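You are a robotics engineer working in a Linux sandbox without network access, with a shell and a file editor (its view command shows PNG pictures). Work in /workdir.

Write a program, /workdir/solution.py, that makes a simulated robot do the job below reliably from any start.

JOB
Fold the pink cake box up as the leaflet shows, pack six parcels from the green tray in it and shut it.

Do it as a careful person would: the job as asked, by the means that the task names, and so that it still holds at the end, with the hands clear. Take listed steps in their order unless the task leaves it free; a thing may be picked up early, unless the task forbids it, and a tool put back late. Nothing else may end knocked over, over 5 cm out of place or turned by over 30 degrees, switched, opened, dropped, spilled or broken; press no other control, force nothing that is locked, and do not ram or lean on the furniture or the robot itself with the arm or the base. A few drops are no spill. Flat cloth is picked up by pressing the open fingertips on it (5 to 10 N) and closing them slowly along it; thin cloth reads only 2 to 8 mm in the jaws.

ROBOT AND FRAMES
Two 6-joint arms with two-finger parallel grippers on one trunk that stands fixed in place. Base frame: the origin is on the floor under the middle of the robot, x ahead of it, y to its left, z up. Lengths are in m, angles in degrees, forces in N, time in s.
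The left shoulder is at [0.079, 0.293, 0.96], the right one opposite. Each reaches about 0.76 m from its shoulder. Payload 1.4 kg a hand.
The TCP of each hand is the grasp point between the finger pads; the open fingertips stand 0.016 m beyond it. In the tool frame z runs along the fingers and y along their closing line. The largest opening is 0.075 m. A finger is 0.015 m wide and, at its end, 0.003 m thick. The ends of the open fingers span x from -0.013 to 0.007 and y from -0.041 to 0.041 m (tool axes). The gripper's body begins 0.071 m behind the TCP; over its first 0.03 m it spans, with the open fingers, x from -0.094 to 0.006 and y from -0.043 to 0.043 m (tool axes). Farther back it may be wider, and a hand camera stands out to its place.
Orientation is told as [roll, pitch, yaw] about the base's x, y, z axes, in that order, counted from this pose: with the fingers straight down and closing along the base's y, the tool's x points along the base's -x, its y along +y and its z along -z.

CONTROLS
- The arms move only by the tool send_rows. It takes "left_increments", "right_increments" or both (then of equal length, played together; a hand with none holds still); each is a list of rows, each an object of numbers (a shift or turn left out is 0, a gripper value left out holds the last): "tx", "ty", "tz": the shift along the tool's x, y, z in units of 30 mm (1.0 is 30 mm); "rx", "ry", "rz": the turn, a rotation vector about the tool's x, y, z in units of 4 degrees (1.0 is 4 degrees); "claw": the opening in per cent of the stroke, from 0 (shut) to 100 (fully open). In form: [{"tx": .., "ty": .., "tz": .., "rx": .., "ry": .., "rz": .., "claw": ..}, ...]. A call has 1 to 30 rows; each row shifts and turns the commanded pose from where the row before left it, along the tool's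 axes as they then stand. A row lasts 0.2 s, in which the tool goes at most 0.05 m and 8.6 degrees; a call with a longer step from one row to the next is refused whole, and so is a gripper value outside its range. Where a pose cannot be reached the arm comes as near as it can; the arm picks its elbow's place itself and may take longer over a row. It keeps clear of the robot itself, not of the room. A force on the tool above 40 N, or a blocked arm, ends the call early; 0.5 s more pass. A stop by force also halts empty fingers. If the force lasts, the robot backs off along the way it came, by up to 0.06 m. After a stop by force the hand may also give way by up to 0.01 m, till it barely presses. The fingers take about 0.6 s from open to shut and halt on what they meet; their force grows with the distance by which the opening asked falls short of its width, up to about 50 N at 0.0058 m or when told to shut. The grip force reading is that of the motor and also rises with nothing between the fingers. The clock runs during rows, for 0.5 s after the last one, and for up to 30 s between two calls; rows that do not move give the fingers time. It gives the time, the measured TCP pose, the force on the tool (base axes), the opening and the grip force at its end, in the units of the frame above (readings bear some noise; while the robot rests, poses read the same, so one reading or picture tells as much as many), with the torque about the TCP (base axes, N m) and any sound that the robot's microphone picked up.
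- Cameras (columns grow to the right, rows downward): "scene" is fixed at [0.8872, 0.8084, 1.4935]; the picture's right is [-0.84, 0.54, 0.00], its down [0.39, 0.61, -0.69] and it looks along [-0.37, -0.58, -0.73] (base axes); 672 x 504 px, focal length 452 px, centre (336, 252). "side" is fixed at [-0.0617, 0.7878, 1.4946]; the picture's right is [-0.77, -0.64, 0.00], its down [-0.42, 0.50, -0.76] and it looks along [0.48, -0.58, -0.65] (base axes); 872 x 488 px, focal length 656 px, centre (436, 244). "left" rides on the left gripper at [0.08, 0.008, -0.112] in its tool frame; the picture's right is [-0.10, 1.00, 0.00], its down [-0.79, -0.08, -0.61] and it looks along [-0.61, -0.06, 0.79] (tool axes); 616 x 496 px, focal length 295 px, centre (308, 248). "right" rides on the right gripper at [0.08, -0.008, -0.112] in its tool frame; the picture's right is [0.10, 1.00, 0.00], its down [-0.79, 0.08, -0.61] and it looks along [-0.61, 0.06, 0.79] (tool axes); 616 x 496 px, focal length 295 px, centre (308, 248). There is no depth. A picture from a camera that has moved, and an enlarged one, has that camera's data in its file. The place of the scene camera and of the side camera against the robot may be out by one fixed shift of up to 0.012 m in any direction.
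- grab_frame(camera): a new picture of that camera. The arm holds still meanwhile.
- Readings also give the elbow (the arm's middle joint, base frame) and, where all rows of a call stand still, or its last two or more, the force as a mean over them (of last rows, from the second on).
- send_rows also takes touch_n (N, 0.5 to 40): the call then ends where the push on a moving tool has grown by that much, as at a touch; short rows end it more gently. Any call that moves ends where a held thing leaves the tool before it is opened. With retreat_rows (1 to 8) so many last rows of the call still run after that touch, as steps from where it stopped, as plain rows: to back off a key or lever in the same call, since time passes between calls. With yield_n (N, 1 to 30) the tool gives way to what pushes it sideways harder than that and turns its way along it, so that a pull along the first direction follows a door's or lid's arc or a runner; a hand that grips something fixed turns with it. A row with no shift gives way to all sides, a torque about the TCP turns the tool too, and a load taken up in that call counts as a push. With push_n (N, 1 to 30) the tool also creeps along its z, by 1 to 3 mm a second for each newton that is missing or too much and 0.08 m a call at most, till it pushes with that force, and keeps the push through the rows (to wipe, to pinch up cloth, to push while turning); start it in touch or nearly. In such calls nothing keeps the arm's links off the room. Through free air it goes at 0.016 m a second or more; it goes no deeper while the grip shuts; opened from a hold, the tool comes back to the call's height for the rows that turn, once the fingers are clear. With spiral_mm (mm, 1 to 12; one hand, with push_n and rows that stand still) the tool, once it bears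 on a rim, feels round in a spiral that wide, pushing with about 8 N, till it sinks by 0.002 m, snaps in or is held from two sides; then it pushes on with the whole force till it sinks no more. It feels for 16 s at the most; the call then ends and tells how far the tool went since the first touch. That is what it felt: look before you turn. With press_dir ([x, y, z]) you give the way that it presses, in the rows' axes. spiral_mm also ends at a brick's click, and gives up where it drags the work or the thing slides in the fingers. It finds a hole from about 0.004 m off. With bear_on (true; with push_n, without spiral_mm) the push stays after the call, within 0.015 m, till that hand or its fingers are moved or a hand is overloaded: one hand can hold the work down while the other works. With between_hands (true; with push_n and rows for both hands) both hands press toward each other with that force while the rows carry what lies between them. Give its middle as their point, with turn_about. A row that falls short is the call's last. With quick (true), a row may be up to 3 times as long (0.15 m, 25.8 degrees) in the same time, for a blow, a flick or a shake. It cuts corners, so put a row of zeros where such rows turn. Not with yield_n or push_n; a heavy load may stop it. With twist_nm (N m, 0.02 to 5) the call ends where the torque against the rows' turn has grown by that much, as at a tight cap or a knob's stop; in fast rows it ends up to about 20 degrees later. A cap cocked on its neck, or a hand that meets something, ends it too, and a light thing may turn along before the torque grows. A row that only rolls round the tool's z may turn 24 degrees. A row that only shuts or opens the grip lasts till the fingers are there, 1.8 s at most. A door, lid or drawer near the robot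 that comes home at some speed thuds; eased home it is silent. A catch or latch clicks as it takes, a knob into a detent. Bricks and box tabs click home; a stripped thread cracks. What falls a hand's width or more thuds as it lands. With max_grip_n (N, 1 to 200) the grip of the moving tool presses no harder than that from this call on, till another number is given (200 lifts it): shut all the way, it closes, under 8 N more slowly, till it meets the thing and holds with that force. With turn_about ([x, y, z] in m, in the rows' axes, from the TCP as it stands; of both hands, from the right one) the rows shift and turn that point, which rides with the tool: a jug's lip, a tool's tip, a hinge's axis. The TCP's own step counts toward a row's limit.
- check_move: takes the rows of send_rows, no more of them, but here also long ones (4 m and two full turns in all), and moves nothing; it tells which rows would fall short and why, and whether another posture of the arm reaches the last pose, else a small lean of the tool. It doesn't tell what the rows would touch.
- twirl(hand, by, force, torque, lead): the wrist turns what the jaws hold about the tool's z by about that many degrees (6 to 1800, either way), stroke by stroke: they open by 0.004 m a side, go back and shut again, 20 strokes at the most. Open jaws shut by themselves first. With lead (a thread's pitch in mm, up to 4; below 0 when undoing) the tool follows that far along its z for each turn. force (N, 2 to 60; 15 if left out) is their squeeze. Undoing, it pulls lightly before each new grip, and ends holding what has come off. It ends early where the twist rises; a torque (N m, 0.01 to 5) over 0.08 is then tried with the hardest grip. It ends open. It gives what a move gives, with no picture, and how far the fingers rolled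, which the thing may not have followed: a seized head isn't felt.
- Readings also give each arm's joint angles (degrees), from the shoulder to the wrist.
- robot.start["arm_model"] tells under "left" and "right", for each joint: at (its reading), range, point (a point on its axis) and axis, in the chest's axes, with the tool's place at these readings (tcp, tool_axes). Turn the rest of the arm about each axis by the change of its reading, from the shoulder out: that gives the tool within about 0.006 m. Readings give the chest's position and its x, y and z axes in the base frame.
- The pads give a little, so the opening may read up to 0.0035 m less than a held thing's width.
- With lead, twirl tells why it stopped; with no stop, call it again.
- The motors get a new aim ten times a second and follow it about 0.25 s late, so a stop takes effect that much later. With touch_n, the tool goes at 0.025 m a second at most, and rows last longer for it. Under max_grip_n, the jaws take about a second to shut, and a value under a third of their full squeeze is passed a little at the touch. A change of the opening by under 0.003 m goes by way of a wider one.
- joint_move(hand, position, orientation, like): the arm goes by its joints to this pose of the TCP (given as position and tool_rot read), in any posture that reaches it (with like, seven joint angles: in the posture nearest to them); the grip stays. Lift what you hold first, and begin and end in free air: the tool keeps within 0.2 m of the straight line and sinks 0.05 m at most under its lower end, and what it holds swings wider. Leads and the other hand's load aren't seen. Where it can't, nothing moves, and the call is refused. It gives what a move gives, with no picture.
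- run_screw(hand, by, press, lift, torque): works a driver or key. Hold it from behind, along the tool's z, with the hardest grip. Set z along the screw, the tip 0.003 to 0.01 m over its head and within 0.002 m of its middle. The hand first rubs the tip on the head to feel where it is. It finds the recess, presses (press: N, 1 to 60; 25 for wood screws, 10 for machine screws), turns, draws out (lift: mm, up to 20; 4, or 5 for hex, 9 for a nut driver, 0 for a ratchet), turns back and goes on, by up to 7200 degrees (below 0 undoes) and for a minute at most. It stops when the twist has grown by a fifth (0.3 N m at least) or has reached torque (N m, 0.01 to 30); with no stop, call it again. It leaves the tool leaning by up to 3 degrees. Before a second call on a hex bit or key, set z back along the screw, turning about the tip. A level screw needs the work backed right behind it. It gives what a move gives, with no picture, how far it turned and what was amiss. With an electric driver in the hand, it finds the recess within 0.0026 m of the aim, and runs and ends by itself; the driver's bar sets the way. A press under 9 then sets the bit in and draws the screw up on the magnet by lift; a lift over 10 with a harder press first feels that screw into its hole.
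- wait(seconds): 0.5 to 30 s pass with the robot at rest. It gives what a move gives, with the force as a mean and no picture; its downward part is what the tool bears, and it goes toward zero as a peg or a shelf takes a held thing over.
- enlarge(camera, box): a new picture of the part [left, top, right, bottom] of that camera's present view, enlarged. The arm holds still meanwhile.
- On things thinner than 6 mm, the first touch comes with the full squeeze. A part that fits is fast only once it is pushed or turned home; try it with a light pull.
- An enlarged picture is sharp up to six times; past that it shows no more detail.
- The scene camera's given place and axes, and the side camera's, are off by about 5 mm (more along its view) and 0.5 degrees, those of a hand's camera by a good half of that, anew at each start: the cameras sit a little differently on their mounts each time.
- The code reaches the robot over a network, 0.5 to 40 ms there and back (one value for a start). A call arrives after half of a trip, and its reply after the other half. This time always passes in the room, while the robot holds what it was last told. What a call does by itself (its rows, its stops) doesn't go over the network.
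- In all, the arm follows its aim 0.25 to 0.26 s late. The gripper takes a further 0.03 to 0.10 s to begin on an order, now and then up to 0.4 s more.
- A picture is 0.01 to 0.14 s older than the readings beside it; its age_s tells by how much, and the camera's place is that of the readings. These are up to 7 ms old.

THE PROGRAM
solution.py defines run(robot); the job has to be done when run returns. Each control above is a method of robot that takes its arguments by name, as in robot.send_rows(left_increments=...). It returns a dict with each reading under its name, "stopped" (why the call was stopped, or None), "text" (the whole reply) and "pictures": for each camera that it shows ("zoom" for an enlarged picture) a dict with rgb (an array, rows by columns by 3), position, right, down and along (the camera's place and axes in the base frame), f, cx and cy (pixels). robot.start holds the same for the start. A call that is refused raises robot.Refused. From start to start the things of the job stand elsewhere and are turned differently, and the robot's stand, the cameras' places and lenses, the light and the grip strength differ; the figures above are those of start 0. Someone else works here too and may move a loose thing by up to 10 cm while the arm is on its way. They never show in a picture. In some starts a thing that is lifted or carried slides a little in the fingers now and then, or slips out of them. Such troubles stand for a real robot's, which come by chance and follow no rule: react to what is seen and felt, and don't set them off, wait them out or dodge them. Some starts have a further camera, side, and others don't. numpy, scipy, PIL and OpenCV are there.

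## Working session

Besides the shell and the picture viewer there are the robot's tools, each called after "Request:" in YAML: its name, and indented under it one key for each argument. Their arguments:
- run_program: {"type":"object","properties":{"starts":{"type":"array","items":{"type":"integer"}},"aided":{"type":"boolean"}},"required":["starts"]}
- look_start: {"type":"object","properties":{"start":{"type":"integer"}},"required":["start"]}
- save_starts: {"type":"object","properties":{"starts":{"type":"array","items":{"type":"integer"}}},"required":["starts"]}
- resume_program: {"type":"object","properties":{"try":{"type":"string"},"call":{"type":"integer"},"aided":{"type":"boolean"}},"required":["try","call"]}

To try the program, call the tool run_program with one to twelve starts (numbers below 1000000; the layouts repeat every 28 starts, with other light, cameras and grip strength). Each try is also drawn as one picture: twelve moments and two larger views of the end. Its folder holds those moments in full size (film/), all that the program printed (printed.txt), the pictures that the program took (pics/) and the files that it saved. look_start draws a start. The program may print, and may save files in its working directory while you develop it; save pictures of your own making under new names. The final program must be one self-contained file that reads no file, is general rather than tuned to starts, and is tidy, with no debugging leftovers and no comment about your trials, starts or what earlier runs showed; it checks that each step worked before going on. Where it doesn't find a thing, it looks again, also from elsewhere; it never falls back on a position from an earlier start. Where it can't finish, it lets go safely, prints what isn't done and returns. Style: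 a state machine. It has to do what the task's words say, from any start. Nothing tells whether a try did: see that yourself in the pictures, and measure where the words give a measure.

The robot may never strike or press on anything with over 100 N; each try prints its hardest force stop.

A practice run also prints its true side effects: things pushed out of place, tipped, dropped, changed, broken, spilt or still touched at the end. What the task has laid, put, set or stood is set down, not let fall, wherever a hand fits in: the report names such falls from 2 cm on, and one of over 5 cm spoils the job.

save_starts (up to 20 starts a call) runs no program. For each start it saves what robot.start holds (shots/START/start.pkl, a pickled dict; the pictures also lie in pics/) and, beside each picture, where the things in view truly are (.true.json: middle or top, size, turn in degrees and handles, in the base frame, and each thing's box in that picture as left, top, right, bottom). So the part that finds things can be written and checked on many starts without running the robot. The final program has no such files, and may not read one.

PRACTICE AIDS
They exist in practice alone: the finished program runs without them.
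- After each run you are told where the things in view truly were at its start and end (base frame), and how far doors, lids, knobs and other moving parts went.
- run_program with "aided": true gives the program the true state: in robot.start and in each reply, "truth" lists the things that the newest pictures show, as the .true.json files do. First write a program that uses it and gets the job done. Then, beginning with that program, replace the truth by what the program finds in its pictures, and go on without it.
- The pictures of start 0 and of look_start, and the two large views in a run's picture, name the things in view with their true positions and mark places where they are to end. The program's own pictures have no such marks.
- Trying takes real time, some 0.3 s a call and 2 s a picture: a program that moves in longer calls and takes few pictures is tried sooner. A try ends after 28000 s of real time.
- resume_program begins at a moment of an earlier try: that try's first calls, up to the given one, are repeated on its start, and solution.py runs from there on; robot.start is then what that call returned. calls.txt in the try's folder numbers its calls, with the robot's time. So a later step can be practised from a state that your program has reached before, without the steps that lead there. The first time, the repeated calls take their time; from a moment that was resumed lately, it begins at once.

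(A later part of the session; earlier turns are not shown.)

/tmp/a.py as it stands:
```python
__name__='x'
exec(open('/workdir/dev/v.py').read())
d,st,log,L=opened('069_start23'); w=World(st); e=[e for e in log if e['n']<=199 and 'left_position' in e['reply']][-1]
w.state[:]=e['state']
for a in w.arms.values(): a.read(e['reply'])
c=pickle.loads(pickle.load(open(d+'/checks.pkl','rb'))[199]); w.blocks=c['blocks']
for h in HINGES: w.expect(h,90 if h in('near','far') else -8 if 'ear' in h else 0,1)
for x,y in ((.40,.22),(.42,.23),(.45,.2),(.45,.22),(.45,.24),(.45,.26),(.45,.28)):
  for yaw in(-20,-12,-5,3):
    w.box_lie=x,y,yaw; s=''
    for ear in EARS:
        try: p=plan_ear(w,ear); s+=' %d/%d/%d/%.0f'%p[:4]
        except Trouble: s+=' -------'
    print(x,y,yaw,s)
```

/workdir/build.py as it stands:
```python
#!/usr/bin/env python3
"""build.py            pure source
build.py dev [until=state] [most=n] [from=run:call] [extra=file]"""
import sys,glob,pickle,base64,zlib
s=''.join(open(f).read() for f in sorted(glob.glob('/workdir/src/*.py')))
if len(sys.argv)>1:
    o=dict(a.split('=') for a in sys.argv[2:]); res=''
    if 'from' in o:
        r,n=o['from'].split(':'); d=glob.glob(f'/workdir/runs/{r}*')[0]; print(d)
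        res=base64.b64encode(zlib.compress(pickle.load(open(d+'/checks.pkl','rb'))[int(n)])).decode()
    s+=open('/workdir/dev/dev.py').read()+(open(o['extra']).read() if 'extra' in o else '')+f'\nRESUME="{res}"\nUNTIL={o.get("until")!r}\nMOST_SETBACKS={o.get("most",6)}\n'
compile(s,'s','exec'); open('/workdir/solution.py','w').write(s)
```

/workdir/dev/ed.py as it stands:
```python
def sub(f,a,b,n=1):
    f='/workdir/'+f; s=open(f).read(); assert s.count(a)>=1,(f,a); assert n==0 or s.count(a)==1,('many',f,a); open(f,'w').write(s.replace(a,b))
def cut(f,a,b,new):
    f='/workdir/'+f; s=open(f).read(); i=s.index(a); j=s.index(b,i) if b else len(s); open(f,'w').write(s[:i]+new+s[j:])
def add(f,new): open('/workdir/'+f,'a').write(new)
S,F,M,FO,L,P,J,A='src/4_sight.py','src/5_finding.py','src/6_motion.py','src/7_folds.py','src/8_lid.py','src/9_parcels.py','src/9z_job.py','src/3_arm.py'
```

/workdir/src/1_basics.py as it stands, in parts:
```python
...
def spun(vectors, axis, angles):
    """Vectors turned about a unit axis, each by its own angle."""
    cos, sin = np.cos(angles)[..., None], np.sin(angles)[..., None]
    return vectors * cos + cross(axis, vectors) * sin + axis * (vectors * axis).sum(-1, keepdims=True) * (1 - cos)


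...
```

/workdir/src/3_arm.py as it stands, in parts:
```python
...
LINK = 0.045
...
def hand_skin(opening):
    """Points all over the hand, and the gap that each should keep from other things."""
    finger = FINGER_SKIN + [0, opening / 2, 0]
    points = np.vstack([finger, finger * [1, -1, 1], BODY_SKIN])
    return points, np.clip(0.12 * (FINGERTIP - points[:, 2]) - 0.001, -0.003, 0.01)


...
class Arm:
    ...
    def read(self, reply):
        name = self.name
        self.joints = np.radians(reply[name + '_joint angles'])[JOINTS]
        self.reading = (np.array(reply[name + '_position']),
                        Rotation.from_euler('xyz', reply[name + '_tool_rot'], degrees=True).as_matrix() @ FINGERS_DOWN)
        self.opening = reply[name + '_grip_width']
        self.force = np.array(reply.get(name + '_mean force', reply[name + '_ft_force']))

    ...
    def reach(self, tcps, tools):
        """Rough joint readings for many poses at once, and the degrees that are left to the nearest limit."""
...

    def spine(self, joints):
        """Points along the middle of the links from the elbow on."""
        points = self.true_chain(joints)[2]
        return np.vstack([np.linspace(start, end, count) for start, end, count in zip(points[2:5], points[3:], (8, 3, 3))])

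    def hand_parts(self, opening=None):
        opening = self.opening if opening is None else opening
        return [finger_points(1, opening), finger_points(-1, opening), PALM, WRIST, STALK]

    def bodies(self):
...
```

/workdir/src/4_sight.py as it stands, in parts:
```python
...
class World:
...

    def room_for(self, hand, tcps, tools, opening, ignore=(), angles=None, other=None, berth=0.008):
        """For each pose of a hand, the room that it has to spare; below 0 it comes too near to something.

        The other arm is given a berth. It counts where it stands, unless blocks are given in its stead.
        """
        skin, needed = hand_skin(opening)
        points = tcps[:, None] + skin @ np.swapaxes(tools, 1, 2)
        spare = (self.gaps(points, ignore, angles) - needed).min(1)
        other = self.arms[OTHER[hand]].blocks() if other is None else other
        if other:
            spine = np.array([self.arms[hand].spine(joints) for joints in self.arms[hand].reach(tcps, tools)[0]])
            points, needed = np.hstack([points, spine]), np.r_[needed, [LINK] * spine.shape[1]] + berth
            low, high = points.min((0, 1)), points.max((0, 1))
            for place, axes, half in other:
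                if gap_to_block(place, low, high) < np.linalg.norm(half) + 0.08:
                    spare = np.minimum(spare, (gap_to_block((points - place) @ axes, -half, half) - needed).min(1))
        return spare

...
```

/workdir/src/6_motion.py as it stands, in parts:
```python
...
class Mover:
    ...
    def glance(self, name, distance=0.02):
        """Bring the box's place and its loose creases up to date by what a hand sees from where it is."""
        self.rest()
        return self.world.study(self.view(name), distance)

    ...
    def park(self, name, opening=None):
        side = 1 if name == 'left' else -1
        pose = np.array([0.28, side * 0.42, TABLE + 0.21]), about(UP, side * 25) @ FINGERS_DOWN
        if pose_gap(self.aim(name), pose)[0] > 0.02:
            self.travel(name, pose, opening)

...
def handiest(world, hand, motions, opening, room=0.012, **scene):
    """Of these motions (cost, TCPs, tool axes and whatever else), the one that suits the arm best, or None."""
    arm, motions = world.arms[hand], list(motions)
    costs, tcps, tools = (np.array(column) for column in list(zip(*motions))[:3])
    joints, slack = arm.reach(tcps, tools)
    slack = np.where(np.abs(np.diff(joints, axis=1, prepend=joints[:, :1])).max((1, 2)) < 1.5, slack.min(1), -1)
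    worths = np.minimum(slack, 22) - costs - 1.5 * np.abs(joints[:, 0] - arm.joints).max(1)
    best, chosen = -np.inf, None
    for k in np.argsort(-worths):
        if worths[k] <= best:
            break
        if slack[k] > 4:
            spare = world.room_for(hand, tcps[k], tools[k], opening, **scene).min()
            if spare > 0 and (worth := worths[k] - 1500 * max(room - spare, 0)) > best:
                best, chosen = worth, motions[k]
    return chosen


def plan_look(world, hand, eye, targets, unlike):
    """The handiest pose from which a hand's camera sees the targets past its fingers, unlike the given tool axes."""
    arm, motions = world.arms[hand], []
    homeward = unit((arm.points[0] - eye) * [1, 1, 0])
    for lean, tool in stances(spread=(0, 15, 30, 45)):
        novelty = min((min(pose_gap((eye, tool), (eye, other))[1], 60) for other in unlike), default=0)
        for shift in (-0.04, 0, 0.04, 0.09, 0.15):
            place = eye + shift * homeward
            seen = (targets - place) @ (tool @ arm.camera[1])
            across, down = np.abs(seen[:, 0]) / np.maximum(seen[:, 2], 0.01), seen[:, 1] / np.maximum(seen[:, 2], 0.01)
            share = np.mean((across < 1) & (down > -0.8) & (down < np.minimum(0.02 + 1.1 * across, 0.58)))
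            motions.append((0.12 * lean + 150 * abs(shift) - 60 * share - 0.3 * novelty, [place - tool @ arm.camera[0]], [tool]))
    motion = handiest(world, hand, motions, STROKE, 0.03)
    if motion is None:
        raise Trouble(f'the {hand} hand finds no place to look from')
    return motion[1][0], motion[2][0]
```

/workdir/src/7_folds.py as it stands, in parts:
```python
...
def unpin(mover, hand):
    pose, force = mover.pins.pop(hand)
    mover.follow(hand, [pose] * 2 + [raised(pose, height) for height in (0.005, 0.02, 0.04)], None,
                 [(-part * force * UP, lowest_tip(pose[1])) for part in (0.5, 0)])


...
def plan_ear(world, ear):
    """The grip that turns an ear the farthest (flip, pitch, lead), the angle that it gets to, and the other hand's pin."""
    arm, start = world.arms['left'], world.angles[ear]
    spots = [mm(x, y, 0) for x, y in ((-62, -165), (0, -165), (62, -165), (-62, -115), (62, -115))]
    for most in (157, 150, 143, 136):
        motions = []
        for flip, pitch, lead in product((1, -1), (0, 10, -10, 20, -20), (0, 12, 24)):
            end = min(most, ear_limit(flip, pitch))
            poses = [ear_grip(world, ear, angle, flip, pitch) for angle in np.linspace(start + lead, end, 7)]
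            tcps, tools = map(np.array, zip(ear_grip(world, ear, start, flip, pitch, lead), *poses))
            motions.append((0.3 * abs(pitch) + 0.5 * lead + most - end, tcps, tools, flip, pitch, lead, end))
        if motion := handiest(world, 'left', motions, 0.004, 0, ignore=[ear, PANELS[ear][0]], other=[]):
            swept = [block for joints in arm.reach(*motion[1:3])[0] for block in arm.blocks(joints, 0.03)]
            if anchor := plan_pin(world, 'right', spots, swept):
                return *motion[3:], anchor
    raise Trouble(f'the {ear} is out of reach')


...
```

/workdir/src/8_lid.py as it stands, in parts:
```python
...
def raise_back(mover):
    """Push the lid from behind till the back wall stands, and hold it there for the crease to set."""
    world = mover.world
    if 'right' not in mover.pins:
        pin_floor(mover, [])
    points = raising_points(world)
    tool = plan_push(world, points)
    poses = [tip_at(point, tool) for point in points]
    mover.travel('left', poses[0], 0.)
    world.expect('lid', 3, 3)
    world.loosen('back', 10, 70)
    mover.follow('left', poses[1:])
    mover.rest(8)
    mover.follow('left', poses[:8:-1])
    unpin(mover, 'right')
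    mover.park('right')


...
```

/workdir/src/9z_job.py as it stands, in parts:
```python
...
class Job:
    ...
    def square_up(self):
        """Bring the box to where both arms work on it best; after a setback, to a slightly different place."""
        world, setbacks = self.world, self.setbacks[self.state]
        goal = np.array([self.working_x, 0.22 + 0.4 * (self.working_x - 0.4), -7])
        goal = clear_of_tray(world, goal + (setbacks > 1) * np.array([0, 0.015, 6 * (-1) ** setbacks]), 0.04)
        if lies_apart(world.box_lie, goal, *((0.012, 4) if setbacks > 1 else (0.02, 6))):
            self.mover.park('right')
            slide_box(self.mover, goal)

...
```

```bash
cat /tmp/bash_jobs.1000/a8147dc977a9/stdout /tmp/bash_jobs.1000/a8147dc977a9/stderr; top -bn1 | head -12
```

```text
top - 08:26:02 up  9:22,  0 users,  load average: 1.02, 0.91, 0.54
Tasks: 82 total, 2 running, 80 sleep, 0 d-sleep, 0 stopped, 0 zombie
%Cpu(s): 50.0 us,  0.0 sy,  0.0 ni, 45.5 id,  2.3 wa,  0.0 hi,  0.0 si,  2.3 st 
MiB Mem :   3984.7 total,   3768.2 free,    289.9 used,    101.2 buff/cache     
MiB Swap:      0.0 total,      0.0 free,      0.0 used.   3694.8 avail Mem 

  PID USER      PR  NI    VIRT    RES    SHR S  %CPU  %MEM     TIME+ COMMAND
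10152 agent     20   0  484964  97752  45488 R  99.1   2.4   9:41.47 python3.13
    1 root      10 -10   67616  14712  10132 S   0.0   0.4   1:11.09 process_a+
    2 root      20   0       0      0      0 S   0.0   0.0   0:00.01 kthreadd
    3 root      20   0       0      0      0 S   0.0   0.0   0:00.00 pool_work+
    4 root       0 -20       0      0      0 I   0.0   0.0   0:00.00 kworker/R+
```

```bash
kill -- -$(cat /tmp/bash_jobs.1000/a8147dc977a9/pid); cd /workdir && python3 - <<'E'
exec(open('/workdir/dev/ed.py').read())
sub(S,"other=None, berth=0.008):","other=None, berth=0.008, rough=False):")
sub(S,'''        skin, needed = hand_skin(opening)
''','''        skin, needed = (values[::13 if rough else 1] for values in hand_skin(opening))
''')
sub(S,'''            spine = np.array([self.arms[hand].spine(joints) for joints in self.arms[hand].reach(tcps, tools)[0]])
            points, needed = np.hstack([points, spine]), np.r_[needed, [LINK] * spine.shape[1]] + berth
''','''            spine = self.arms[hand].spine(self.arms[hand].reach(tcps, tools)[0])
            points, needed = np.hstack([points, spine]), np.r_[needed, [LINK] * spine.shape[1]] + berth
''')
cut(A,"    def spine(self","    def hand_parts",'''    def spine(self, joints):
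        """Roughly, points along the middle of the links from the elbow on, for many postures at once."""
        turns = joints - self.home + (self.errors[:36].reshape(6, 6)[:, :3] * self.axes).sum(1)
        points = np.repeat(self.points[None], len(joints), 0)
        for i in range(4, -1, -1):
            points[:, i + 1:] = self.points[i] + spun(points[:, i + 1:] - self.points[i], self.axes[i], turns[:, i, None])
        return np.hstack([np.linspace(points[:, i], points[:, i + 1], count, axis=1) for i, count in ((2, 8), (3, 3), (4, 3))])

''')
cut(M,"    best, chosen = -np.inf, None\n    for k in np.argsort(-worths):","def plan_look",'''    order = np.array([k for k in np.argsort(-worths) if slack[k] > 4], int)
    best, chosen = -np.inf, None
    for batch in np.array_split(order, len(order) // 40 + 1):
        if not len(batch) or worths[batch[0]] <= best:
            break
        spares = world.room_for(hand, np.vstack(tcps[batch]), np.vstack(tools[batch]), opening, rough=True, **scene)
        for k, spare in zip(batch, spares.reshape(len(batch), -1).min(1)):
            if spare > 0 and worths[k] - 1500 * max(room - spare, 0) > best:
                spare = world.room_for(hand, tcps[k], tools[k], opening, **scene).min()
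                if spare > 0 and (worth := worths[k] - 1500 * max(room - spare, 0)) > best:
                    best, chosen = worth, motions[k]
    return chosen


''')
E
sed -i 's/^for x,y in .*/for x,y in ((.40,.22),(.45,.2),(.45,.24),(.45,.28)):/; s/for yaw in(-20,-12,-5,3)/for yaw in(-16,-7,2)/; s/    print(x,y,yaw,s)/    print(x,y,yaw,s,"%.0fs"%time.process_time(),flush=True)/' /tmp/a.py; timeout 300 python3 /tmp/a.py
```

```text
0.4 0.22 -16  -1/0/0/157 1/0/12/157 1/0/12/157 -1/0/0/157 3s
0.4 0.22 -7  -1/0/0/157 1/0/12/157 1/0/12/157 -1/0/0/157 5s
0.4 0.22 2  -1/0/0/157 1/0/24/157 1/0/0/157 -1/0/0/157 7s
0.45 0.2 -16  -1/0/0/157 1/0/12/157 1/0/12/157 -1/0/0/157 9s
0.45 0.2 -7  ------- 1/0/12/157 1/0/0/157 -1/0/0/157 15s
0.45 0.2 2  ------- 1/0/12/157 1/0/0/157 -1/0/0/157 21s
0.45 0.24 -16  -1/0/0/157 1/0/12/157 1/0/12/157 -1/0/0/157 23s
0.45 0.24 -7  ------- 1/0/12/157 1/0/12/157 -1/0/0/157 29s
0.45 0.24 2  ------- 1/0/12/157 1/0/0/157 -1/0/0/157 34s
0.45 0.28 -16  -1/0/0/157 1/0/0/157 1/0/12/157 -1/0/0/157 36s
0.45 0.28 -7  ------- 1/0/12/157 1/0/12/157 -1/0/0/157 41s
0.45 0.28 2  ------- 1/0/12/157 1/0/12/157 -1/0/0/157 45s
```

```bash
cd /workdir && python3 - <<'E'
exec(open('/workdir/dev/ed.py').read())
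sub(FO,'''    for most in (157, 150, 143, 136):
        motions = []
        for flip, pitch, lead in product((1, -1), (0, 10, -10, 20, -20), (0, 12, 24)):''','''    for most, flip in product((157, 150, 143, 136), (-1, 1) if ear.startswith('near') else (1, -1)):
        motions = []
        for pitch, lead in product((0, 10, -10, 20, -20), (0, 12, 24)):''')
sub(J,"goal = np.array([self.working_x, 0.22 + 0.4 * (self.working_x - 0.4), -7])","goal = np.array([0.4, 0.22, -8]) + (self.working_x - 0.4) * np.array([1, 0.4, -120])")
E
timeout 560 python3 dev/dry.py 23 8 0 18 5 25
```

```text
23: [550 255  36] [437 256  36] [450 250 -14] Trying to fold the front wall: the inner flap is out of reach l24 l36s l36s r24 l0 Trying to pack the parcels: no parcel can be taken r24 l0 Trying to pack the parcels: no parcel can be taken r24 l0 | done t=823 calls 442 pics 98 cpu 27
8: [510 150   9] [445 206   9] [455 242 -15] Trying to fold the front wall: the inner flap is out of reach l36 r24 l0 r24 l0 r24 l0 r24 l0 r24 l0 | done t=840 calls 458 pics 98 cpu 28
0: [500 285 -12] [387 285 -12] [400 265  -8] Trying to fold the front wall: the inner flap is out of reach l24 l24 l36 l24 l36 r12 l0 | done t=727 calls 405 pics 92 cpu 23
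18: [430 110   3] [395 207   3] [400 220  -8] Trying to fold the front wall: the inner flap is out of reach r12 l0 r12 l0 r12 l0 r12 l0 r12 l0 r12 l0 | done t=838 calls 471 pics 100 cpu 27
5: [510 235  15] [387 236  15] [400 265  -8] Trying to fold the front wall: the inner flap is out of reach l24 l36 l24 l36 l24 r12 l0 | done t=722 calls 405 pics 92 cpu 25
25: [385 290   9] [385 290   9] [400 305  -8] Trying to fold the front wall: the inner flap is out of reach l0 l0 l12 l0 l24 l12 | done t=694 calls 384 pics 88 cpu 25
```

```bash
cd /workdir && python3 - <<'E'
exec(open('/workdir/dev/ed.py').read())
sub(FO,'''    unpin(mover, 'right')
    if not mover.glance('left'):''','''    unpin(mover, 'right')
    mover.park('right')
    if not mover.glance('left'):''')
sub(FO,'''    unpin(mover, 'right')
    for ear in carried_by''','''    unpin(mover, 'right')
    mover.park('right')
    for ear in carried_by''')
E
./build.py dev most=4; cat src/9_parcels.py src/8_lid.py
```

```text
# ---------------------------------------------------------------- the parcels
PADS = mm(0, 0, 9)
SPOTS = [mm(x, y, 0) for y in (41, -30) for x in (52, -52, 0)]
RELAY = mm(0, -150, 0)
# How a hand has a parcel: its pitch, how far off the parcel's middle, and whether the jaws span its length.
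Hold = namedtuple('Hold', 'hand pitch shift lengthwise')
Parcel = namedtuple('Parcel', 'place yaw')


def parcel_block(parcel):
    return parcel.place, about(UP, parcel.yaw), PARCEL / 2


def handiest_hold(world, parcel, hold, leeway):
    """The cost and the pose of the best way to have a parcel so, with the jaws open by a leeway; or None."""
    yaw, motions = parcel.yaw + 90 * hold.lengthwise, []
    for heading, roll in product((yaw, yaw + 180), (0, 10, -10, 20, -20)):
        tool = about(UP, heading) @ about([1, 0, 0], roll) @ about([0, 1, 0], -hold.pitch) @ FINGERS_DOWN
        tcp = parcel.place + np.r_[-hold.shift * ray(heading), 0.0015 + 0.02 * abs(ray(roll)[1])] - tool @ PADS
        motions.append((0.6 * abs(roll), [tcp, tcp + 0.07 * UP], [tool] * 2))
    motion = handiest(world, hold.hand, motions, jaws_for(hold, leeway), 0.004, other=[])
    if motion is None:
        return None
    slack = world.arms[hold.hand].reach(np.array(motion[1]), np.array(motion[2]))[1].min()
    return motion[0] + max(15 - slack, 0) + 0.1 * abs(hold.pitch), (motion[1][0], motion[2][0])


def jaws_for(hold, leeway):
    return min(PARCEL[0 if hold.lengthwise else 1] + leeway, STROKE)


def plan_put(world, goal, hold, pivot=24):
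    """The cost and the pose with which a held parcel is best set down, pivoting a little in the jaws; or None."""
    puts = [(put[0] + 0.5 * abs(change), put[1]) for change in range(-pivot, pivot + 1, 12)
            if (put := handiest_hold(world, goal, hold._replace(pitch=hold.pitch + change), 0.008))]
    return min(puts, key=lambda put: put[0], default=None)


def plan_hold(world, hand, parcel, goal_for, pivot):
    """The hold with which a hand can best take a parcel to its goal, or None."""
    for shift, lengthwise in ((0, False), (0.018, False), (0, True)):
        holds = [(take[0] + put[0], hold) for pitch in range(-24, 49, 12) for hold in [Hold(hand, pitch, shift, lengthwise)]
                 if (take := handiest_hold(world, parcel, hold, 0.02)) and (put := plan_put(world, goal_for(hold), hold, pivot))]
        if holds:
            return min(holds, key=lambda option: option[0])[1]
    return None


def parcel_near(view, place, within):
    """The parcel that a picture shows nearest to a place, or None."""
    found = [Parcel(np.r_[at[:2], place[2]], yaw) for at, yaw, _ in find_parcels(view, place, within)]
    return min((parcel for parcel in found if np.linalg.norm(parcel.place - place) < within),
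               key=lambda parcel: np.linalg.norm(parcel.place - place), default=None)


def take_parcel(mover, parcel, hold):
    """Look at a parcel from above it, grip it and lift it."""
    hand = hold.hand
    mover.travel(hand, raised(handiest_hold(mover.world, parcel, hold, 0.02)[1], 0.055), jaws_for(hold, 0.022))
    mover.rest()
    parcel = parcel_near(mover.view(hand), parcel.place, 0.025)
    take = parcel and handiest_hold(mover.world, parcel, hold, 0.02)
    if not take:
        raise Trouble('a parcel is not where it was')
    mover.line(hand, [raised(take[1], 0.033)])
    mover.settle(hand, raised(take[1], 0.03), 0.0015, 2)
    mover.follow(hand, [raised(take[1], height) for height in (0.018, 0.008, 0, 0)])
    mover.grip(hand, 0., max_grip_n=20)
    if not has_parcel(mover, hand) or mover.follow(hand, [raised(take[1], height) for height in (0.005, 0.02, 0.04, 0.065)], carrying=True):
        raise Trouble('a parcel was missed or slipped')


def has_parcel(mover, hand):
    return mover.arms[hand].opening > 0.012 and mover.squeeze(hand) > 4


def put_parcel(mover, goal, hold):
    hand, put = hold.hand, plan_put(mover.world, goal, hold)
    if put is None:
        raise Trouble('there is no room to set the parcel down')
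    mover.travel(hand, raised(put[1], 0.065))
    pose, = mover.confirm(hand, put[1])
    if not has_parcel(mover, hand) or mover.follow(hand, [raised(pose, height) for height in (0.05, 0.035, 0.028, 0.028)], carrying=True):
        raise Trouble('a parcel slipped')
    mover.settle(hand, raised(pose, 0.028), 0.0015, 2)
    if not has_parcel(mover, hand):
        raise Trouble('a parcel slipped')
    mover.follow(hand, [raised(pose, height) for height in (0.017, 0.008, 0.001, -0.002, -0.002)], carrying=True)
    mover.grip(hand, mover.arms[hand].opening + 0.0105, max_grip_n=200)
    mover.follow(hand, [raised(pose, height) for height in (0.005, 0.02, 0.04, 0.065)])


# ---------------------------------------------------------------- the lid
LID_FLEX = 12
TUCK, TUCK_FOLD = 66, 108


def backed(pose, distance):
    return pose[0] - distance * pose[1][:, 2], pose[1]


def tuck_grip(world, angle, rest, offset, pitch, flip, tuck=TUCK):
    """The pose in which the jaws hold the edge of the tuck while the back wall is bent from its rest to this angle."""
    fold, shift = world.frames({'back': angle, 'lid': min(0.8 * (angle - rest), LID_FLEX), 'tuck': tuck})['tuck']
    across, outward, face = fold.T
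    tool = about(face, pitch) @ np.column_stack([-flip * across, -flip * face, -outward])
    return fold @ mm(offset, 320, 0) + shift - tool @ TIP, tool


def lid_block(world, back, lid):
    fold, shift = world.frames({'back': back, 'lid': lid})['lid']
    return shift + fold @ mm(0, 217, 20), fold, mm(92, 81, 22)


def plan_tuck_lift(world):
    """The grip on the tuck with which to lift the lid off the table, and the angle that it gets to."""
    start = world.angles['back']
    for end in (46, 40, 35):
        motions = [(0.2 * abs(grip[1]), *map(np.array, zip(*(tuck_grip(world, angle, start, *grip) for angle in (start, end / 2, end)))), grip)
                   for grip in product((0, -35), range(-10, 41, 10), (1, -1))]
        motions = [motion for motion in motions
                   if world.room_for('left', motion[1][:1], motion[2][:1], 0.02, ['tuck'], other=[]) > 0]
        if motions and (motion := handiest(world, 'left', motions, 0.004, 0, ignore=carried_by(['back']), other=[])):
            return motion[3], end
    raise Trouble('the tuck is out of reach')


def pin_floor(mover, swept):
    """The right hand holds the floor down, clear of the rising lid and of these blocks."""
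    spots = [mm(x, y, 0) for y in (0, -25) for x in (0, -40, 40)]
    anchor = plan_pin(mover.world, 'right', spots, swept + [lid_block(mover.world, 92, 14)])
    if anchor is None:
        raise Trouble('the right hand cannot hold the floor down')
    pin(mover, 'right', anchor, 14)


def lift_lid(mover):
    """Pinch the tuck, give it its last fold, and bend the back wall up by it till a finger fits under the lid."""
    world, arm, start = mover.world, mover.arms['left'], mover.world.angles['back']
    grip, end = plan_tuck_lift(world)
    pin_floor(mover, [block for angle in (start, end / 2, end)
                      for block in arm.blocks(arm.reach(*tuck_grip(world, angle, start, *grip))[0], 0.03)])
    mover.travel('left', backed(tuck_grip(world, start, start, *grip), 0.04), 0.04)
    mover.confirm('left')
    rest = 0.6 * (end - 12)
    way = [tuck_grip(world, angle, start, *grip) for angle in np.linspace(start, end, 14)]
    back = [tuck_grip(world, angle, rest, *grip) for angle in np.linspace(end, rest, 9)]
    folding = [tuck_grip(world, start, start, *grip, tuck) for tuck in np.linspace(TUCK, TUCK_FOLD, 7)]
    world.expect('tuck', TUCK, 5)
    world.expect('lid', 3, 2)
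    world.loosen('back', 0, 40)
    mover.settle('left', backed(way[0], 0.035), 0.0015, 2)
    mover.follow('left', [backed(way[0], distance) for distance in (0.022, 0.01, 0, 0)])
    mover.follow('left', way[:1] * 3 + folding + folding[-1:] * 15, 0.)
    mover.follow('left', folding[::-1])
    mover.follow('left', way + way[-1:] * 16)
    mover.follow('left', back + back[-1:])
    mover.follow('left', back[-1:] * 3 + [backed(back[-1], distance) for distance in (0.01, 0.03, 0.05, 0.07)], 0.024)
    mover.look('left')


def behind_lid(world, back, lid, inset, gap=0.0045):
    """The point off the lid's outer face, so far in from its end."""
    fold, shift = world.frames({'back': back, 'lid': lid})['lid']
    return fold @ [0, 0.298 - inset, -gap] + shift


def raising_points(world):
    """The way of a fingertip that comes in under the end of the lid and pushes the back wall upright."""
    rest = min(world.angles['back'] + 0.77 * world.angles['lid'], 50)
    low = max(rest - 11, 3.5)
    points = [behind_lid(world, angle, 0, inset) for angle, inset in ((rest, -0.05), (low, -0.03), (low, -0.005), (low, 0.012))]
    return points + [behind_lid(world, angle, np.clip(0.5 * (angle - rest), 0, LID_FLEX), np.interp(angle, [rest, 90], [0.018, 0.03]))
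                     for angle in np.linspace(low, 91, int((91 - low) / 4.5) + 1)[1:]]


def shutting_point(world, lid):
    """From there on the fingertip slides toward the middle of the lid, which leaves room for the other hand."""
    return behind_lid(world, 90, lid, np.interp(lid, [12, 30, 60], [0.03, 0.04, 0.095]))


def tip_at(point, tool):
    return point - tool @ TIP, tool


def plan_push(world, points):
    """The handiest tool axes with which the shut fingers, coming from behind the lid, pass through these points."""
    lean = -32 * world.box_axes[:2, 1] + 12 * unit(world.box_place - world.arms['left'].points[0])[:2]
    points = np.array(points)[np.linspace(0, len(points) - 1, 7).round().astype(int)]
    motions = [(0.4 * cost, points - tool @ TIP, [tool] * len(points)) for cost, tool in stances(lean, (0, 10, 20))]
    motion = handiest(world, 'left', motions, 0, 0.003, ignore=list(PANELS))
    if motion is None:
        raise Trouble('the lid is out of reach')
    return motion[2][0]


def raise_back(mover):
    """Push the lid from behind till the back wall stands, and hold it there for the crease to set."""
    world = mover.world
    if 'right' not in mover.pins:
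        pin_floor(mover, [])
    points = raising_points(world)
    tool = plan_push(world, points)
    poses = [tip_at(point, tool) for point in points]
    mover.travel('left', poses[0], 0.)
    world.expect('lid', 3, 3)
    world.loosen('back', 10, 70)
    mover.follow('left', poses[1:])
    mover.rest(8)
    mover.follow('left', poses[:8:-1])
    unpin(mover, 'right')
    mover.park('right')


def plan_stop(world, other):
    """The tool axes with which the shut fingers of the right hand keep the box from sliding, and guide the tuck."""
    points = world.in_room([mm(0, -93, 30), mm(0, -125, 60), tuck_point(64, 35), tuck_point(64, 96), tuck_point(80, 96)])
    lean = 40 * world.box_axes[:2, 1] + 10 * unit(world.box_place - world.arms['right'].points[0])[:2]
    motions = [(0.3 * cost, [points[0] - tool @ TIP], [tool]) for cost, tool in stances(lean, (0, 10, 20))
               if world.arms['right'].reach(points - tool @ TIP, np.array([tool] * len(points)))[1].min() > 4]
    motion = motions and handiest(world, 'right', motions, 0, 0.002, other=other)
    if not motion:
        raise Trouble('the front of the box is out of reach')
    return motion[2][0]


def tuck_frame(lid, tuck):
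    return panel_frames({'back': 88, 'lid': lid + 2, 'tuck': tuck})['tuck']


def tuck_point(lid, tuck):
    """Where in the box's frame a fingertip bears on the outside of the tuck."""
    fold, shift = tuck_frame(lid, tuck)
    return fold @ [0, 0.298 + np.interp(lid, [64, 80], [0.03, 0.024]), -0.0035] + shift


def shut_lid(mover):
    """The left hand pushes the lid over and down; the right one backs the box at first, then guides the tuck in."""
    world, arm = mover.world, mover.arms['left']
    left = plan_push(world, raising_points(world) + [shutting_point(world, lid) for lid in range(18, 91, 6)])
    swept = [block for lid in (18, 40, 60, 90) for block in arm.blocks(arm.reach(*tip_at(shutting_point(world, lid), left))[0], 0)]
    right = plan_stop(world, swept + [lid_block(world, 90, lid) for lid in (30, 45, 60)])

    def on_lid(*angles):
        return [tip_at(shutting_point(world, lid), left) for lid in angles]

    def ahead(*places):
        return [tip_at(world.in_room(mm(0, *place)), right) for place in places]

    def on_tuck(lids, tucks):
        pairs = list(np.broadcast(lids, tucks))
        return mover.way_through('right', [tip_at(world.in_room(tuck_point(*pair)), right) for pair in pairs],
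                                 [(np.interp(pair[1], [55, 62, 96], [0, 1, 3]) * world.box_axes @ tuck_frame(*pair)[0][:, 2], TIP)
                                  for pair in pairs])

    mover.travel('left', tip_at(raising_points(world)[0], left), 0.)
    mover.travel('right', *ahead((-115, 60)), 0.)
    mover.confirm('right')
    mover.follow('right', ahead((-113, 45), (-110, 32), (-103, 30), (-97, 30), (-93, 30), (-93, 30)))
    mover.settle('right', *ahead((-93, 30)), 0.002, 2)
    world.move_box(world.box_place, -0.004 * world.box_axes[:, 1], 0)
    mover.follow('left', [tip_at(point, left) for point in raising_points(world)[1:]])
    mover.follow('left', on_lid(18, 24, 30, 35))
    mover.follow('left', on_lid(40, 45, 50, 55))
    mover.follow('right', ahead((-105, 35), (-125, 50), (-128, 75), (-120, 100)))
    mover.follow('left', on_lid(60, 64, 64), None, [(-2 * UP, TIP)])
    for tucks in ((35, 45, 55, 62), (70, 78), (85, 92), (96, 96)):
        mover.play({'right': on_tuck(64, tucks)})
    for lids in ((66, 68, 70), (72, 74, 76), (78, 80, 80)):
        mover.play({'left': mover.way_through('left', on_lid(*lids), [(-3 * UP, TIP)]), 'right': on_tuck(lids, 96)})
    mover.follow('right', ahead((-85, 62), (-100, 66), (-120, 75), (-145, 90)))
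    mover.follow('left', on_lid(82, 84, 86, 88, 90, 90), None, [(-6 * UP, TIP)])
    mover.follow('left', on_lid(90) * 3, None, [(-9 * UP, TIP)])
    mover.rest(10)
    height = arm.pose[0][2] - on_lid(90)[0][0][2]
    mover.follow('left', [raised(on_lid(90)[0], height) for height in (0, 0.005, 0.01, 0.02, 0.04, 0.07, 0.1, 0.13)])
    return height < 0.006
```

Request:
run_program:
  starts: [18,0,5,4]
  aided: true

```text
start 18: the program ran to its end; ended at 693 s after 422 calls; force stops 2, the hardest at 40 N; side effects: cake box is still touched; picture: runs/070_start18/film.png
truly, at the start (base frame, m): pink cake box middle [0.433, 0.112, 0.721], turned 5.0 degrees; parcel middle [0.474, -0.32, 0.733], turned 89.0 degrees; pink cake box inside top [0.433, 0.114, 0.723], turned 5.0 degrees; parcel middle [0.481, -0.227, 0.733], turned 82.0 degrees; parcel middle [0.396, -0.315, 0.733], turned 84.0 degrees; parcel middle [0.403, -0.221, 0.733], turned 91.0 degrees; parcel middle [0.318, -0.309, 0.733], turned 88.0 degrees; parcel middle [0.325, -0.215, 0.733], turned 83.0 degrees; pink cake box left front ear middle [0.324, -0.01, 0.721], turned to -0.0 degrees (shut 90.0, open 0.0); pink cake box left side middle [0.315, 0.102, 0.721], turned to 0.0 degrees (shut 90.0, open 0.0); pink cake box front wall middle [0.443, 0.001, 0.721], turned to -0.0 degrees (shut 90.0, open 0.0); pink cake box wall top middle [0.445, -0.026, 0.721], turned to -0.0 degrees (shut 90.0, open 0.0); pink cake box inner wall middle [0.448, -0.054, 0.721], turned to -0.0 degrees (shut 90.0, open 0.0); pink cake box left back ear middle [0.305, 0.212, 0.721], turned to 0.0 degrees (shut 90.0, open 0.0); green tray middle [0.399, -0.268, 0.726], turned 86.0 degrees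; pink cake box back wall middle [0.424, 0.223, 0.721], turned to -0.0 degrees (shut 90.0, open 0.0)
truly, at the end (base frame, m): pink cake box middle [0.403, 0.237, 0.721], turned -13.0 degrees; parcel middle [0.474, -0.32, 0.733], turned 89.0 degrees; pink cake box inside top [0.403, 0.239, 0.723], turned -13.0 degrees; parcel middle [0.481, -0.227, 0.733], turned 82.0 degrees; parcel middle [0.396, -0.315, 0.733], turned 84.0 degrees; parcel middle [0.403, -0.221, 0.733], turned 91.0 degrees; parcel middle [0.318, -0.309, 0.733], turned 88.0 degrees; parcel middle [0.325, -0.215, 0.733], turned 83.0 degrees; pink cake box left back ear middle [0.355, 0.334, 0.747], turned to 88.4 degrees (shut 90.0, open 0.0); pink cake box left side middle [0.31, 0.258, 0.746], turned to 88.3 degrees (shut 90.0, open 0.0); pink cake box back wall middle [0.428, 0.345, 0.721], turned to 0.1 degrees (shut 90.0, open 0.0); pink cake box inner wall middle [0.372, 0.1, 0.779], turned to 14.2 degrees (shut 90.0, open 0.0); pink cake box right back ear middle [0.488, 0.304, 0.747], turned to 89.1 degrees (shut 90.0, open 0.0); pink cake box left front ear middle [0.32, 0.17, 0.747], turned to 88.8 degrees (shut 90.0, open 0.0); pink cake box wall top middle [0.375, 0.114, 0.756], turned to 6.0 degrees (shut 90.0, open 0.0); pink cake box right side middle [0.496, 0.216, 0.746], turned to 87.9 degrees (shut 90.0, open 0.0)
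truly, parts that move: pink cake box left front ear turns from 90 (shut) to 0 (open) degrees: -0 at the start, -27.9 to 155.9 on the way, 88.8 at the end; pink cake box left side turns from 90 (shut) to 0 (open) degrees: 0 at the start, 0 to 148.3 on the way, 88.3 at the end; pink cake box front wall turns from 90 (shut) to 0 (open) degrees: -0 at the start, -2.2 to 82.9 on the way, 40.5 at the end; pink cake box wall top turns from 90 (shut) to 0 (open) degrees: -0 at the start, -0.3 to 15.6 on the way, 6 at the end; pink cake box inner wall turns from 90 (shut) to 0 (open) degrees: -0 at the start, -0 to 33 on the way, 14.2 at the end; pink cake box left back ear turns from 90 (shut) to 0 (open) degrees: 0 at the start, -28.4 to 155.7 on the way, 88.4 at the end; pink cake box back wall turns from 90 (shut) to 0 (open) degrees: -0 at the start, -0.3 to 0.5 on the way, 0.1 at the end; pink cake box left lid wing turns from 90 (shut) to 0 (open) degrees: 0 at the start, 0 to 0 on the way, 0 at the end
422 END recover t=693 {'latch': 4}

start 0: the program ran to its end; ended at 1316 s after 804 calls; force stops 2, the hardest at 40 N; side effects: cb parcel0 is still touched; picture: runs/070_start0/film.png
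truly, at the start (base frame, m): pink cake box middle [0.498, 0.286, 0.721], turned -14.0 degrees; parcel middle [0.421, -0.111, 0.733], turned -44.0 degrees; pink cake box inside top [0.498, 0.288, 0.723], turned -14.0 degrees; parcel middle [0.491, -0.174, 0.733], turned -37.0 degrees; parcel middle [0.44, -0.232, 0.733], turned -46.0 degrees; parcel middle [0.543, -0.115, 0.733], turned -45.0 degrees; parcel middle [0.473, -0.053, 0.733], turned -40.0 degrees; parcel middle [0.369, -0.17, 0.733], turned -39.0 degrees; pink cake box left front ear middle [0.355, 0.205, 0.721], turned to -0.0 degrees (shut 90.0, open 0.0); pink cake box wall top middle [0.464, 0.151, 0.721], turned to -0.0 degrees (shut 90.0, open 0.0); pink cake box inner wall middle [0.458, 0.124, 0.721], turned to -0.0 degrees (shut 90.0, open 0.0); pink cake box front wall middle [0.471, 0.178, 0.721], turned to -0.0 degrees (shut 90.0, open 0.0); pink cake box left side middle [0.382, 0.315, 0.721], turned to 0.0 degrees (shut 90.0, open 0.0); pink cake box right front ear middle [0.586, 0.148, 0.721], turned to -0.0 degrees (shut 90.0, open 0.0); pink cake box left back ear middle [0.409, 0.422, 0.721], turned to 0.0 degrees (shut 90.0, open 0.0); pink cake box right side middle [0.613, 0.257, 0.721], turned to 0.0 degrees (shut 90.0, open 0.0)
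truly, at the end (base frame, m): pink cake box middle [0.409, 0.223, 0.721], turned -6.0 degrees; parcel middle [0.462, 0.254, 0.732], turned 84.0 degrees; pink cake box inside top [0.409, 0.225, 0.723], turned -6.0 degrees; parcel middle [0.365, 0.269, 0.732], turned 85.0 degrees; parcel middle [0.412, 0.258, 0.732], turned 84.0 degrees; parcel middle [0.459, 0.192, 0.794], turned -94.0 degrees; parcel middle [0.44, -0.232, 0.733], turned -46.0 degrees; parcel middle [0.492, -0.174, 0.733], turned -37.0 degrees; pink cake box right side middle [0.503, 0.213, 0.746], turned to 87.9 degrees (shut 90.0, open 0.0); pink cake box right front ear middle [0.465, 0.132, 0.747], turned to 88.3 degrees (shut 90.0, open 0.0); pink cake box right back ear middle [0.485, 0.299, 0.747], turned to 88.9 degrees (shut 90.0, open 0.0); pink cake box front wall middle [0.397, 0.113, 0.728], turned to 14.7 degrees (shut 90.0, open 0.0); pink cake box wall top middle [0.394, 0.087, 0.736], turned to 19.6 degrees (shut 90.0, open 0.0); pink cake box left front ear middle [0.334, 0.146, 0.747], turned to 87.4 degrees (shut 90.0, open 0.0); pink cake box inner wall middle [0.391, 0.066, 0.753], turned to 5.0 degrees (shut 90.0, open 0.0); pink cake box back wall middle [0.42, 0.328, 0.737], turned to 38.1 degrees (shut 90.0, open 0.0)
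truly, parts that move: pink cake box left front ear turns from 90 (shut) to 0 (open) degrees: -0 at the start, -28.6 to 155.6 on the way, 87.4 at the end; pink cake box wall top turns from 90 (shut) to 0 (open) degrees: -0 at the start, -0.3 to 51.7 on the way, 19.6 at the end; pink cake box inner wall turns from 90 (shut) to 0 (open) degrees: -0 at the start, -0 to 23.7 on the way, 5 at the end; pink cake box front wall turns from 90 (shut) to 0 (open) degrees: -0 at the start, -1.3 to 90.7 on the way, 14.7 at the end; pink cake box left side turns from 90 (shut) to 0 (open) degrees: 0 at the start, 0 to 148.5 on the way, 88 at the end; pink cake box right front ear turns from 90 (shut) to 0 (open) degrees: -0 at the start, -30.9 to 155.9 on the way, 88.3 at the end; pink cake box left back ear turns from 90 (shut) to 0 (open) degrees: 0 at the start, -29.1 to 155.5 on the way, 88.9 at the end; pink cake box right side turns from 90 (shut) to 0 (open) degrees: 0 at the start, 0 to 149.2 on the way, 87.9 at the end
804 END recover t=1316 {'back': 1, 'take': 2, 'put': 1}

start 5: the program ran to its end; ended at 1162 s after 704 calls; force stops 0; side effects: cb parcel4 is still touched; picture: runs/070_start5/film.png
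truly, at the start (base frame, m): pink cake box middle [0.504, 0.245, 0.721], turned 14.0 degrees; parcel middle [0.542, -0.203, 0.733], turned -20.0 degrees; pink cake box inside top [0.503, 0.246, 0.723], turned 14.0 degrees; parcel middle [0.564, -0.128, 0.733], turned -11.0 degrees; parcel middle [0.474, -0.102, 0.733], turned -18.0 degrees; parcel middle [0.452, -0.176, 0.733], turned -13.0 degrees; parcel middle [0.495, -0.027, 0.733], turned -14.0 degrees; parcel middle [0.586, -0.053, 0.733], turned -19.0 degrees; pink cake box left front ear middle [0.416, 0.107, 0.721], turned to -0.0 degrees (shut 90.0, open 0.0); pink cake box left side middle [0.388, 0.216, 0.721], turned to 0.0 degrees (shut 90.0, open 0.0); pink cake box front wall middle [0.531, 0.137, 0.721], turned to -0.0 degrees (shut 90.0, open 0.0); pink cake box left back ear middle [0.361, 0.323, 0.721], turned to 0.0 degrees (shut 90.0, open 0.0); pink cake box wall top middle [0.538, 0.11, 0.721], turned to -0.0 degrees (shut 90.0, open 0.0); pink cake box inner wall middle [0.544, 0.083, 0.721], turned to -0.0 degrees (shut 90.0, open 0.0); pink cake box back wall middle [0.477, 0.353, 0.721], turned to -0.0 degrees (shut 90.0, open 0.0); green tray middle [0.519, -0.115, 0.726], turned -16.0 degrees
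truly, at the end (base frame, m): pink cake box middle [0.405, 0.225, 0.721], turned -8.0 degrees; parcel middle [0.467, 0.265, 0.804], turned 80.0 degrees; pink cake box inside top [0.406, 0.226, 0.723], turned -8.0 degrees; parcel middle [0.564, -0.128, 0.733], turned -11.0 degrees; parcel middle [0.474, -0.102, 0.733], turned -18.0 degrees; parcel middle [0.452, -0.177, 0.733], turned -13.0 degrees; parcel middle [0.586, -0.053, 0.733], turned -19.0 degrees; parcel middle [0.542, -0.203, 0.733], turned -20.0 degrees; pink cake box right back ear middle [0.484, 0.297, 0.746], turned to 89.9 degrees (shut 90.0, open 0.0); pink cake box right side middle [0.499, 0.211, 0.746], turned to 88.9 degrees (shut 90.0, open 0.0); pink cake box back wall middle [0.421, 0.329, 0.738], turned to 41.5 degrees (shut 90.0, open 0.0); pink cake box right lid wing middle [0.519, 0.384, 0.825], turned to 93.2 degrees (shut 90.0, open 0.0); pink cake box left back ear middle [0.351, 0.317, 0.746], turned to 88.8 degrees (shut 90.0, open 0.0); pink cake box right front ear middle [0.458, 0.132, 0.747], turned to 89.6 degrees (shut 90.0, open 0.0); pink cake box wall top middle [0.393, 0.142, 0.771], turned to 84.5 degrees (shut 90.0, open 0.0); pink cake box lid middle [0.432, 0.407, 0.808], turned to 0.1 degrees (shut 90.0, open 0.0)
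truly, parts that move: pink cake box left front ear turns from 90 (shut) to 0 (open) degrees: -0 at the start, -25.3 to 156 on the way, 89.6 at the end; pink cake box left side turns from 90 (shut) to 0 (open) degrees: 0 at the start, 0 to 146.9 on the way, 89.8 at the end; pink cake box front wall turns from 90 (shut) to 0 (open) degrees: -0 at the start, -1.8 to 90.5 on the way, 89.4 at the end; pink cake box left back ear turns from 90 (shut) to 0 (open) degrees: 0 at the start, -25.6 to 155.4 on the way, 88.8 at the end; pink cake box wall top turns from 90 (shut) to 0 (open) degrees: -0 at the start, -0.3 to 98.3 on the way, 84.5 at the end; pink cake box inner wall turns from 90 (shut) to 0 (open) degrees: -0 at the start, -0.1 to 109.7 on the way, 94.6 at the end; pink cake box back wall turns from 90 (shut) to 0 (open) degrees: -0 at the start, -0.5 to 42.7 on the way, 41.5 at the end; pink cake box left lid wing turns from 90 (shut) to 0 (open) degrees: 0 at the start, 0 to 152.8 on the way, 89.9 at the end
704 END recover t=1162 {'put': 4}

start 4: the program ran to its end; ended at 767 s after 486 calls; force stops 1, the hardest at 40 N; side effects: none; picture: runs/070_start4/film.png
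truly, at the start (base frame, m): pink cake box middle [0.453, 0.014, 0.721], turned -5.0 degrees; parcel middle [0.469, -0.346, 0.733], turned 95.0 degrees; pink cake box inside top [0.453, 0.016, 0.723], turned -5.0 degrees; parcel middle [0.38, -0.262, 0.733], turned 94.0 degrees; parcel middle [0.534, -0.243, 0.733], turned 93.0 degrees; parcel middle [0.546, -0.336, 0.733], turned 100.0 degrees; parcel middle [0.457, -0.252, 0.733], turned 102.0 degrees; parcel middle [0.392, -0.355, 0.733], turned 99.0 degrees; pink cake box left side middle [0.334, 0.025, 0.721], turned to 0.0 degrees (shut 90.0, open 0.0); pink cake box left front ear middle [0.324, -0.087, 0.721], turned to -0.0 degrees (shut 90.0, open 0.0); pink cake box left back ear middle [0.344, 0.135, 0.721], turned to 0.0 degrees (shut 90.0, open 0.0); pink cake box front wall middle [0.443, -0.096, 0.721], turned to -0.0 degrees (shut 90.0, open 0.0); pink cake box wall top middle [0.44, -0.124, 0.721], turned to -0.0 degrees (shut 90.0, open 0.0); pink cake box back wall middle [0.462, 0.125, 0.721], turned to -0.0 degrees (shut 90.0, open 0.0); pink cake box inner wall middle [0.438, -0.152, 0.721], turned to -0.0 degrees (shut 90.0, open 0.0); pink cake box left lid wing middle [0.363, 0.244, 0.721], turned to 0.0 degrees (shut 90.0, open 0.0)
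truly, at the end (base frame, m): pink cake box middle [0.403, 0.236, 0.721], turned -7.0 degrees; parcel middle [0.469, -0.346, 0.733], turned 95.0 degrees; pink cake box inside top [0.403, 0.238, 0.723], turned -7.0 degrees; parcel middle [0.38, -0.262, 0.733], turned 94.0 degrees; parcel middle [0.534, -0.243, 0.733], turned 93.0 degrees; parcel middle [0.546, -0.336, 0.733], turned 100.0 degrees; parcel middle [0.457, -0.252, 0.733], turned 102.0 degrees; parcel middle [0.392, -0.355, 0.733], turned 99.0 degrees; pink cake box left side middle [0.309, 0.248, 0.746], turned to 89.5 degrees (shut 90.0, open 0.0); pink cake box left back ear middle [0.347, 0.328, 0.746], turned to 88.1 degrees (shut 90.0, open 0.0); pink cake box left front ear middle [0.327, 0.162, 0.746], turned to 89.6 degrees (shut 90.0, open 0.0); pink cake box wall top middle [0.392, 0.153, 0.77], turned to 92.6 degrees (shut 90.0, open 0.0); pink cake box inner wall middle [0.393, 0.157, 0.746], turned to 86.6 degrees (shut 90.0, open 0.0); pink cake box front wall middle [0.392, 0.15, 0.746], turned to 89.4 degrees (shut 90.0, open 0.0); pink cake box back wall middle [0.417, 0.346, 0.721], turned to -0.0 degrees (shut 90.0, open 0.0); pink cake box right back ear middle [0.481, 0.311, 0.746], turned to 88.3 degrees (shut 90.0, open 0.0)
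truly, parts that move: pink cake box left side turns from 90 (shut) to 0 (open) degrees: 0 at the start, 0 to 148.5 on the way, 89.5 at the end; pink cake box left front ear turns from 90 (shut) to 0 (open) degrees: -0 at the start, -28.9 to 155.8 on the way, 89.6 at the end; pink cake box left back ear turns from 90 (shut) to 0 (open) degrees: 0 at the start, -29.4 to 156.1 on the way, 88.1 at the end; pink cake box front wall turns from 90 (shut) to 0 (open) degrees: -0 at the start, -2.5 to 90.5 on the way, 89.4 at the end; pink cake box wall top turns from 90 (shut) to 0 (open) degrees: -0 at the start, -0.2 to 97.4 on the way, 92.6 at the end; pink cake box back wall turns from 90 (shut) to 0 (open) degrees: -0 at the start, -0.1 to 0.6 on the way, -0 at the end; pink cake box inner wall turns from 90 (shut) to 0 (open) degrees: -0 at the start, -0 to 111.1 on the way, 86.6 at the end; pink cake box left lid wing turns from 90 (shut) to 0 (open) degrees: 0 at the start, 0 to 0.1 on the way, 0.1 at the end
486 END recover t=766 {'latch': 4}
```

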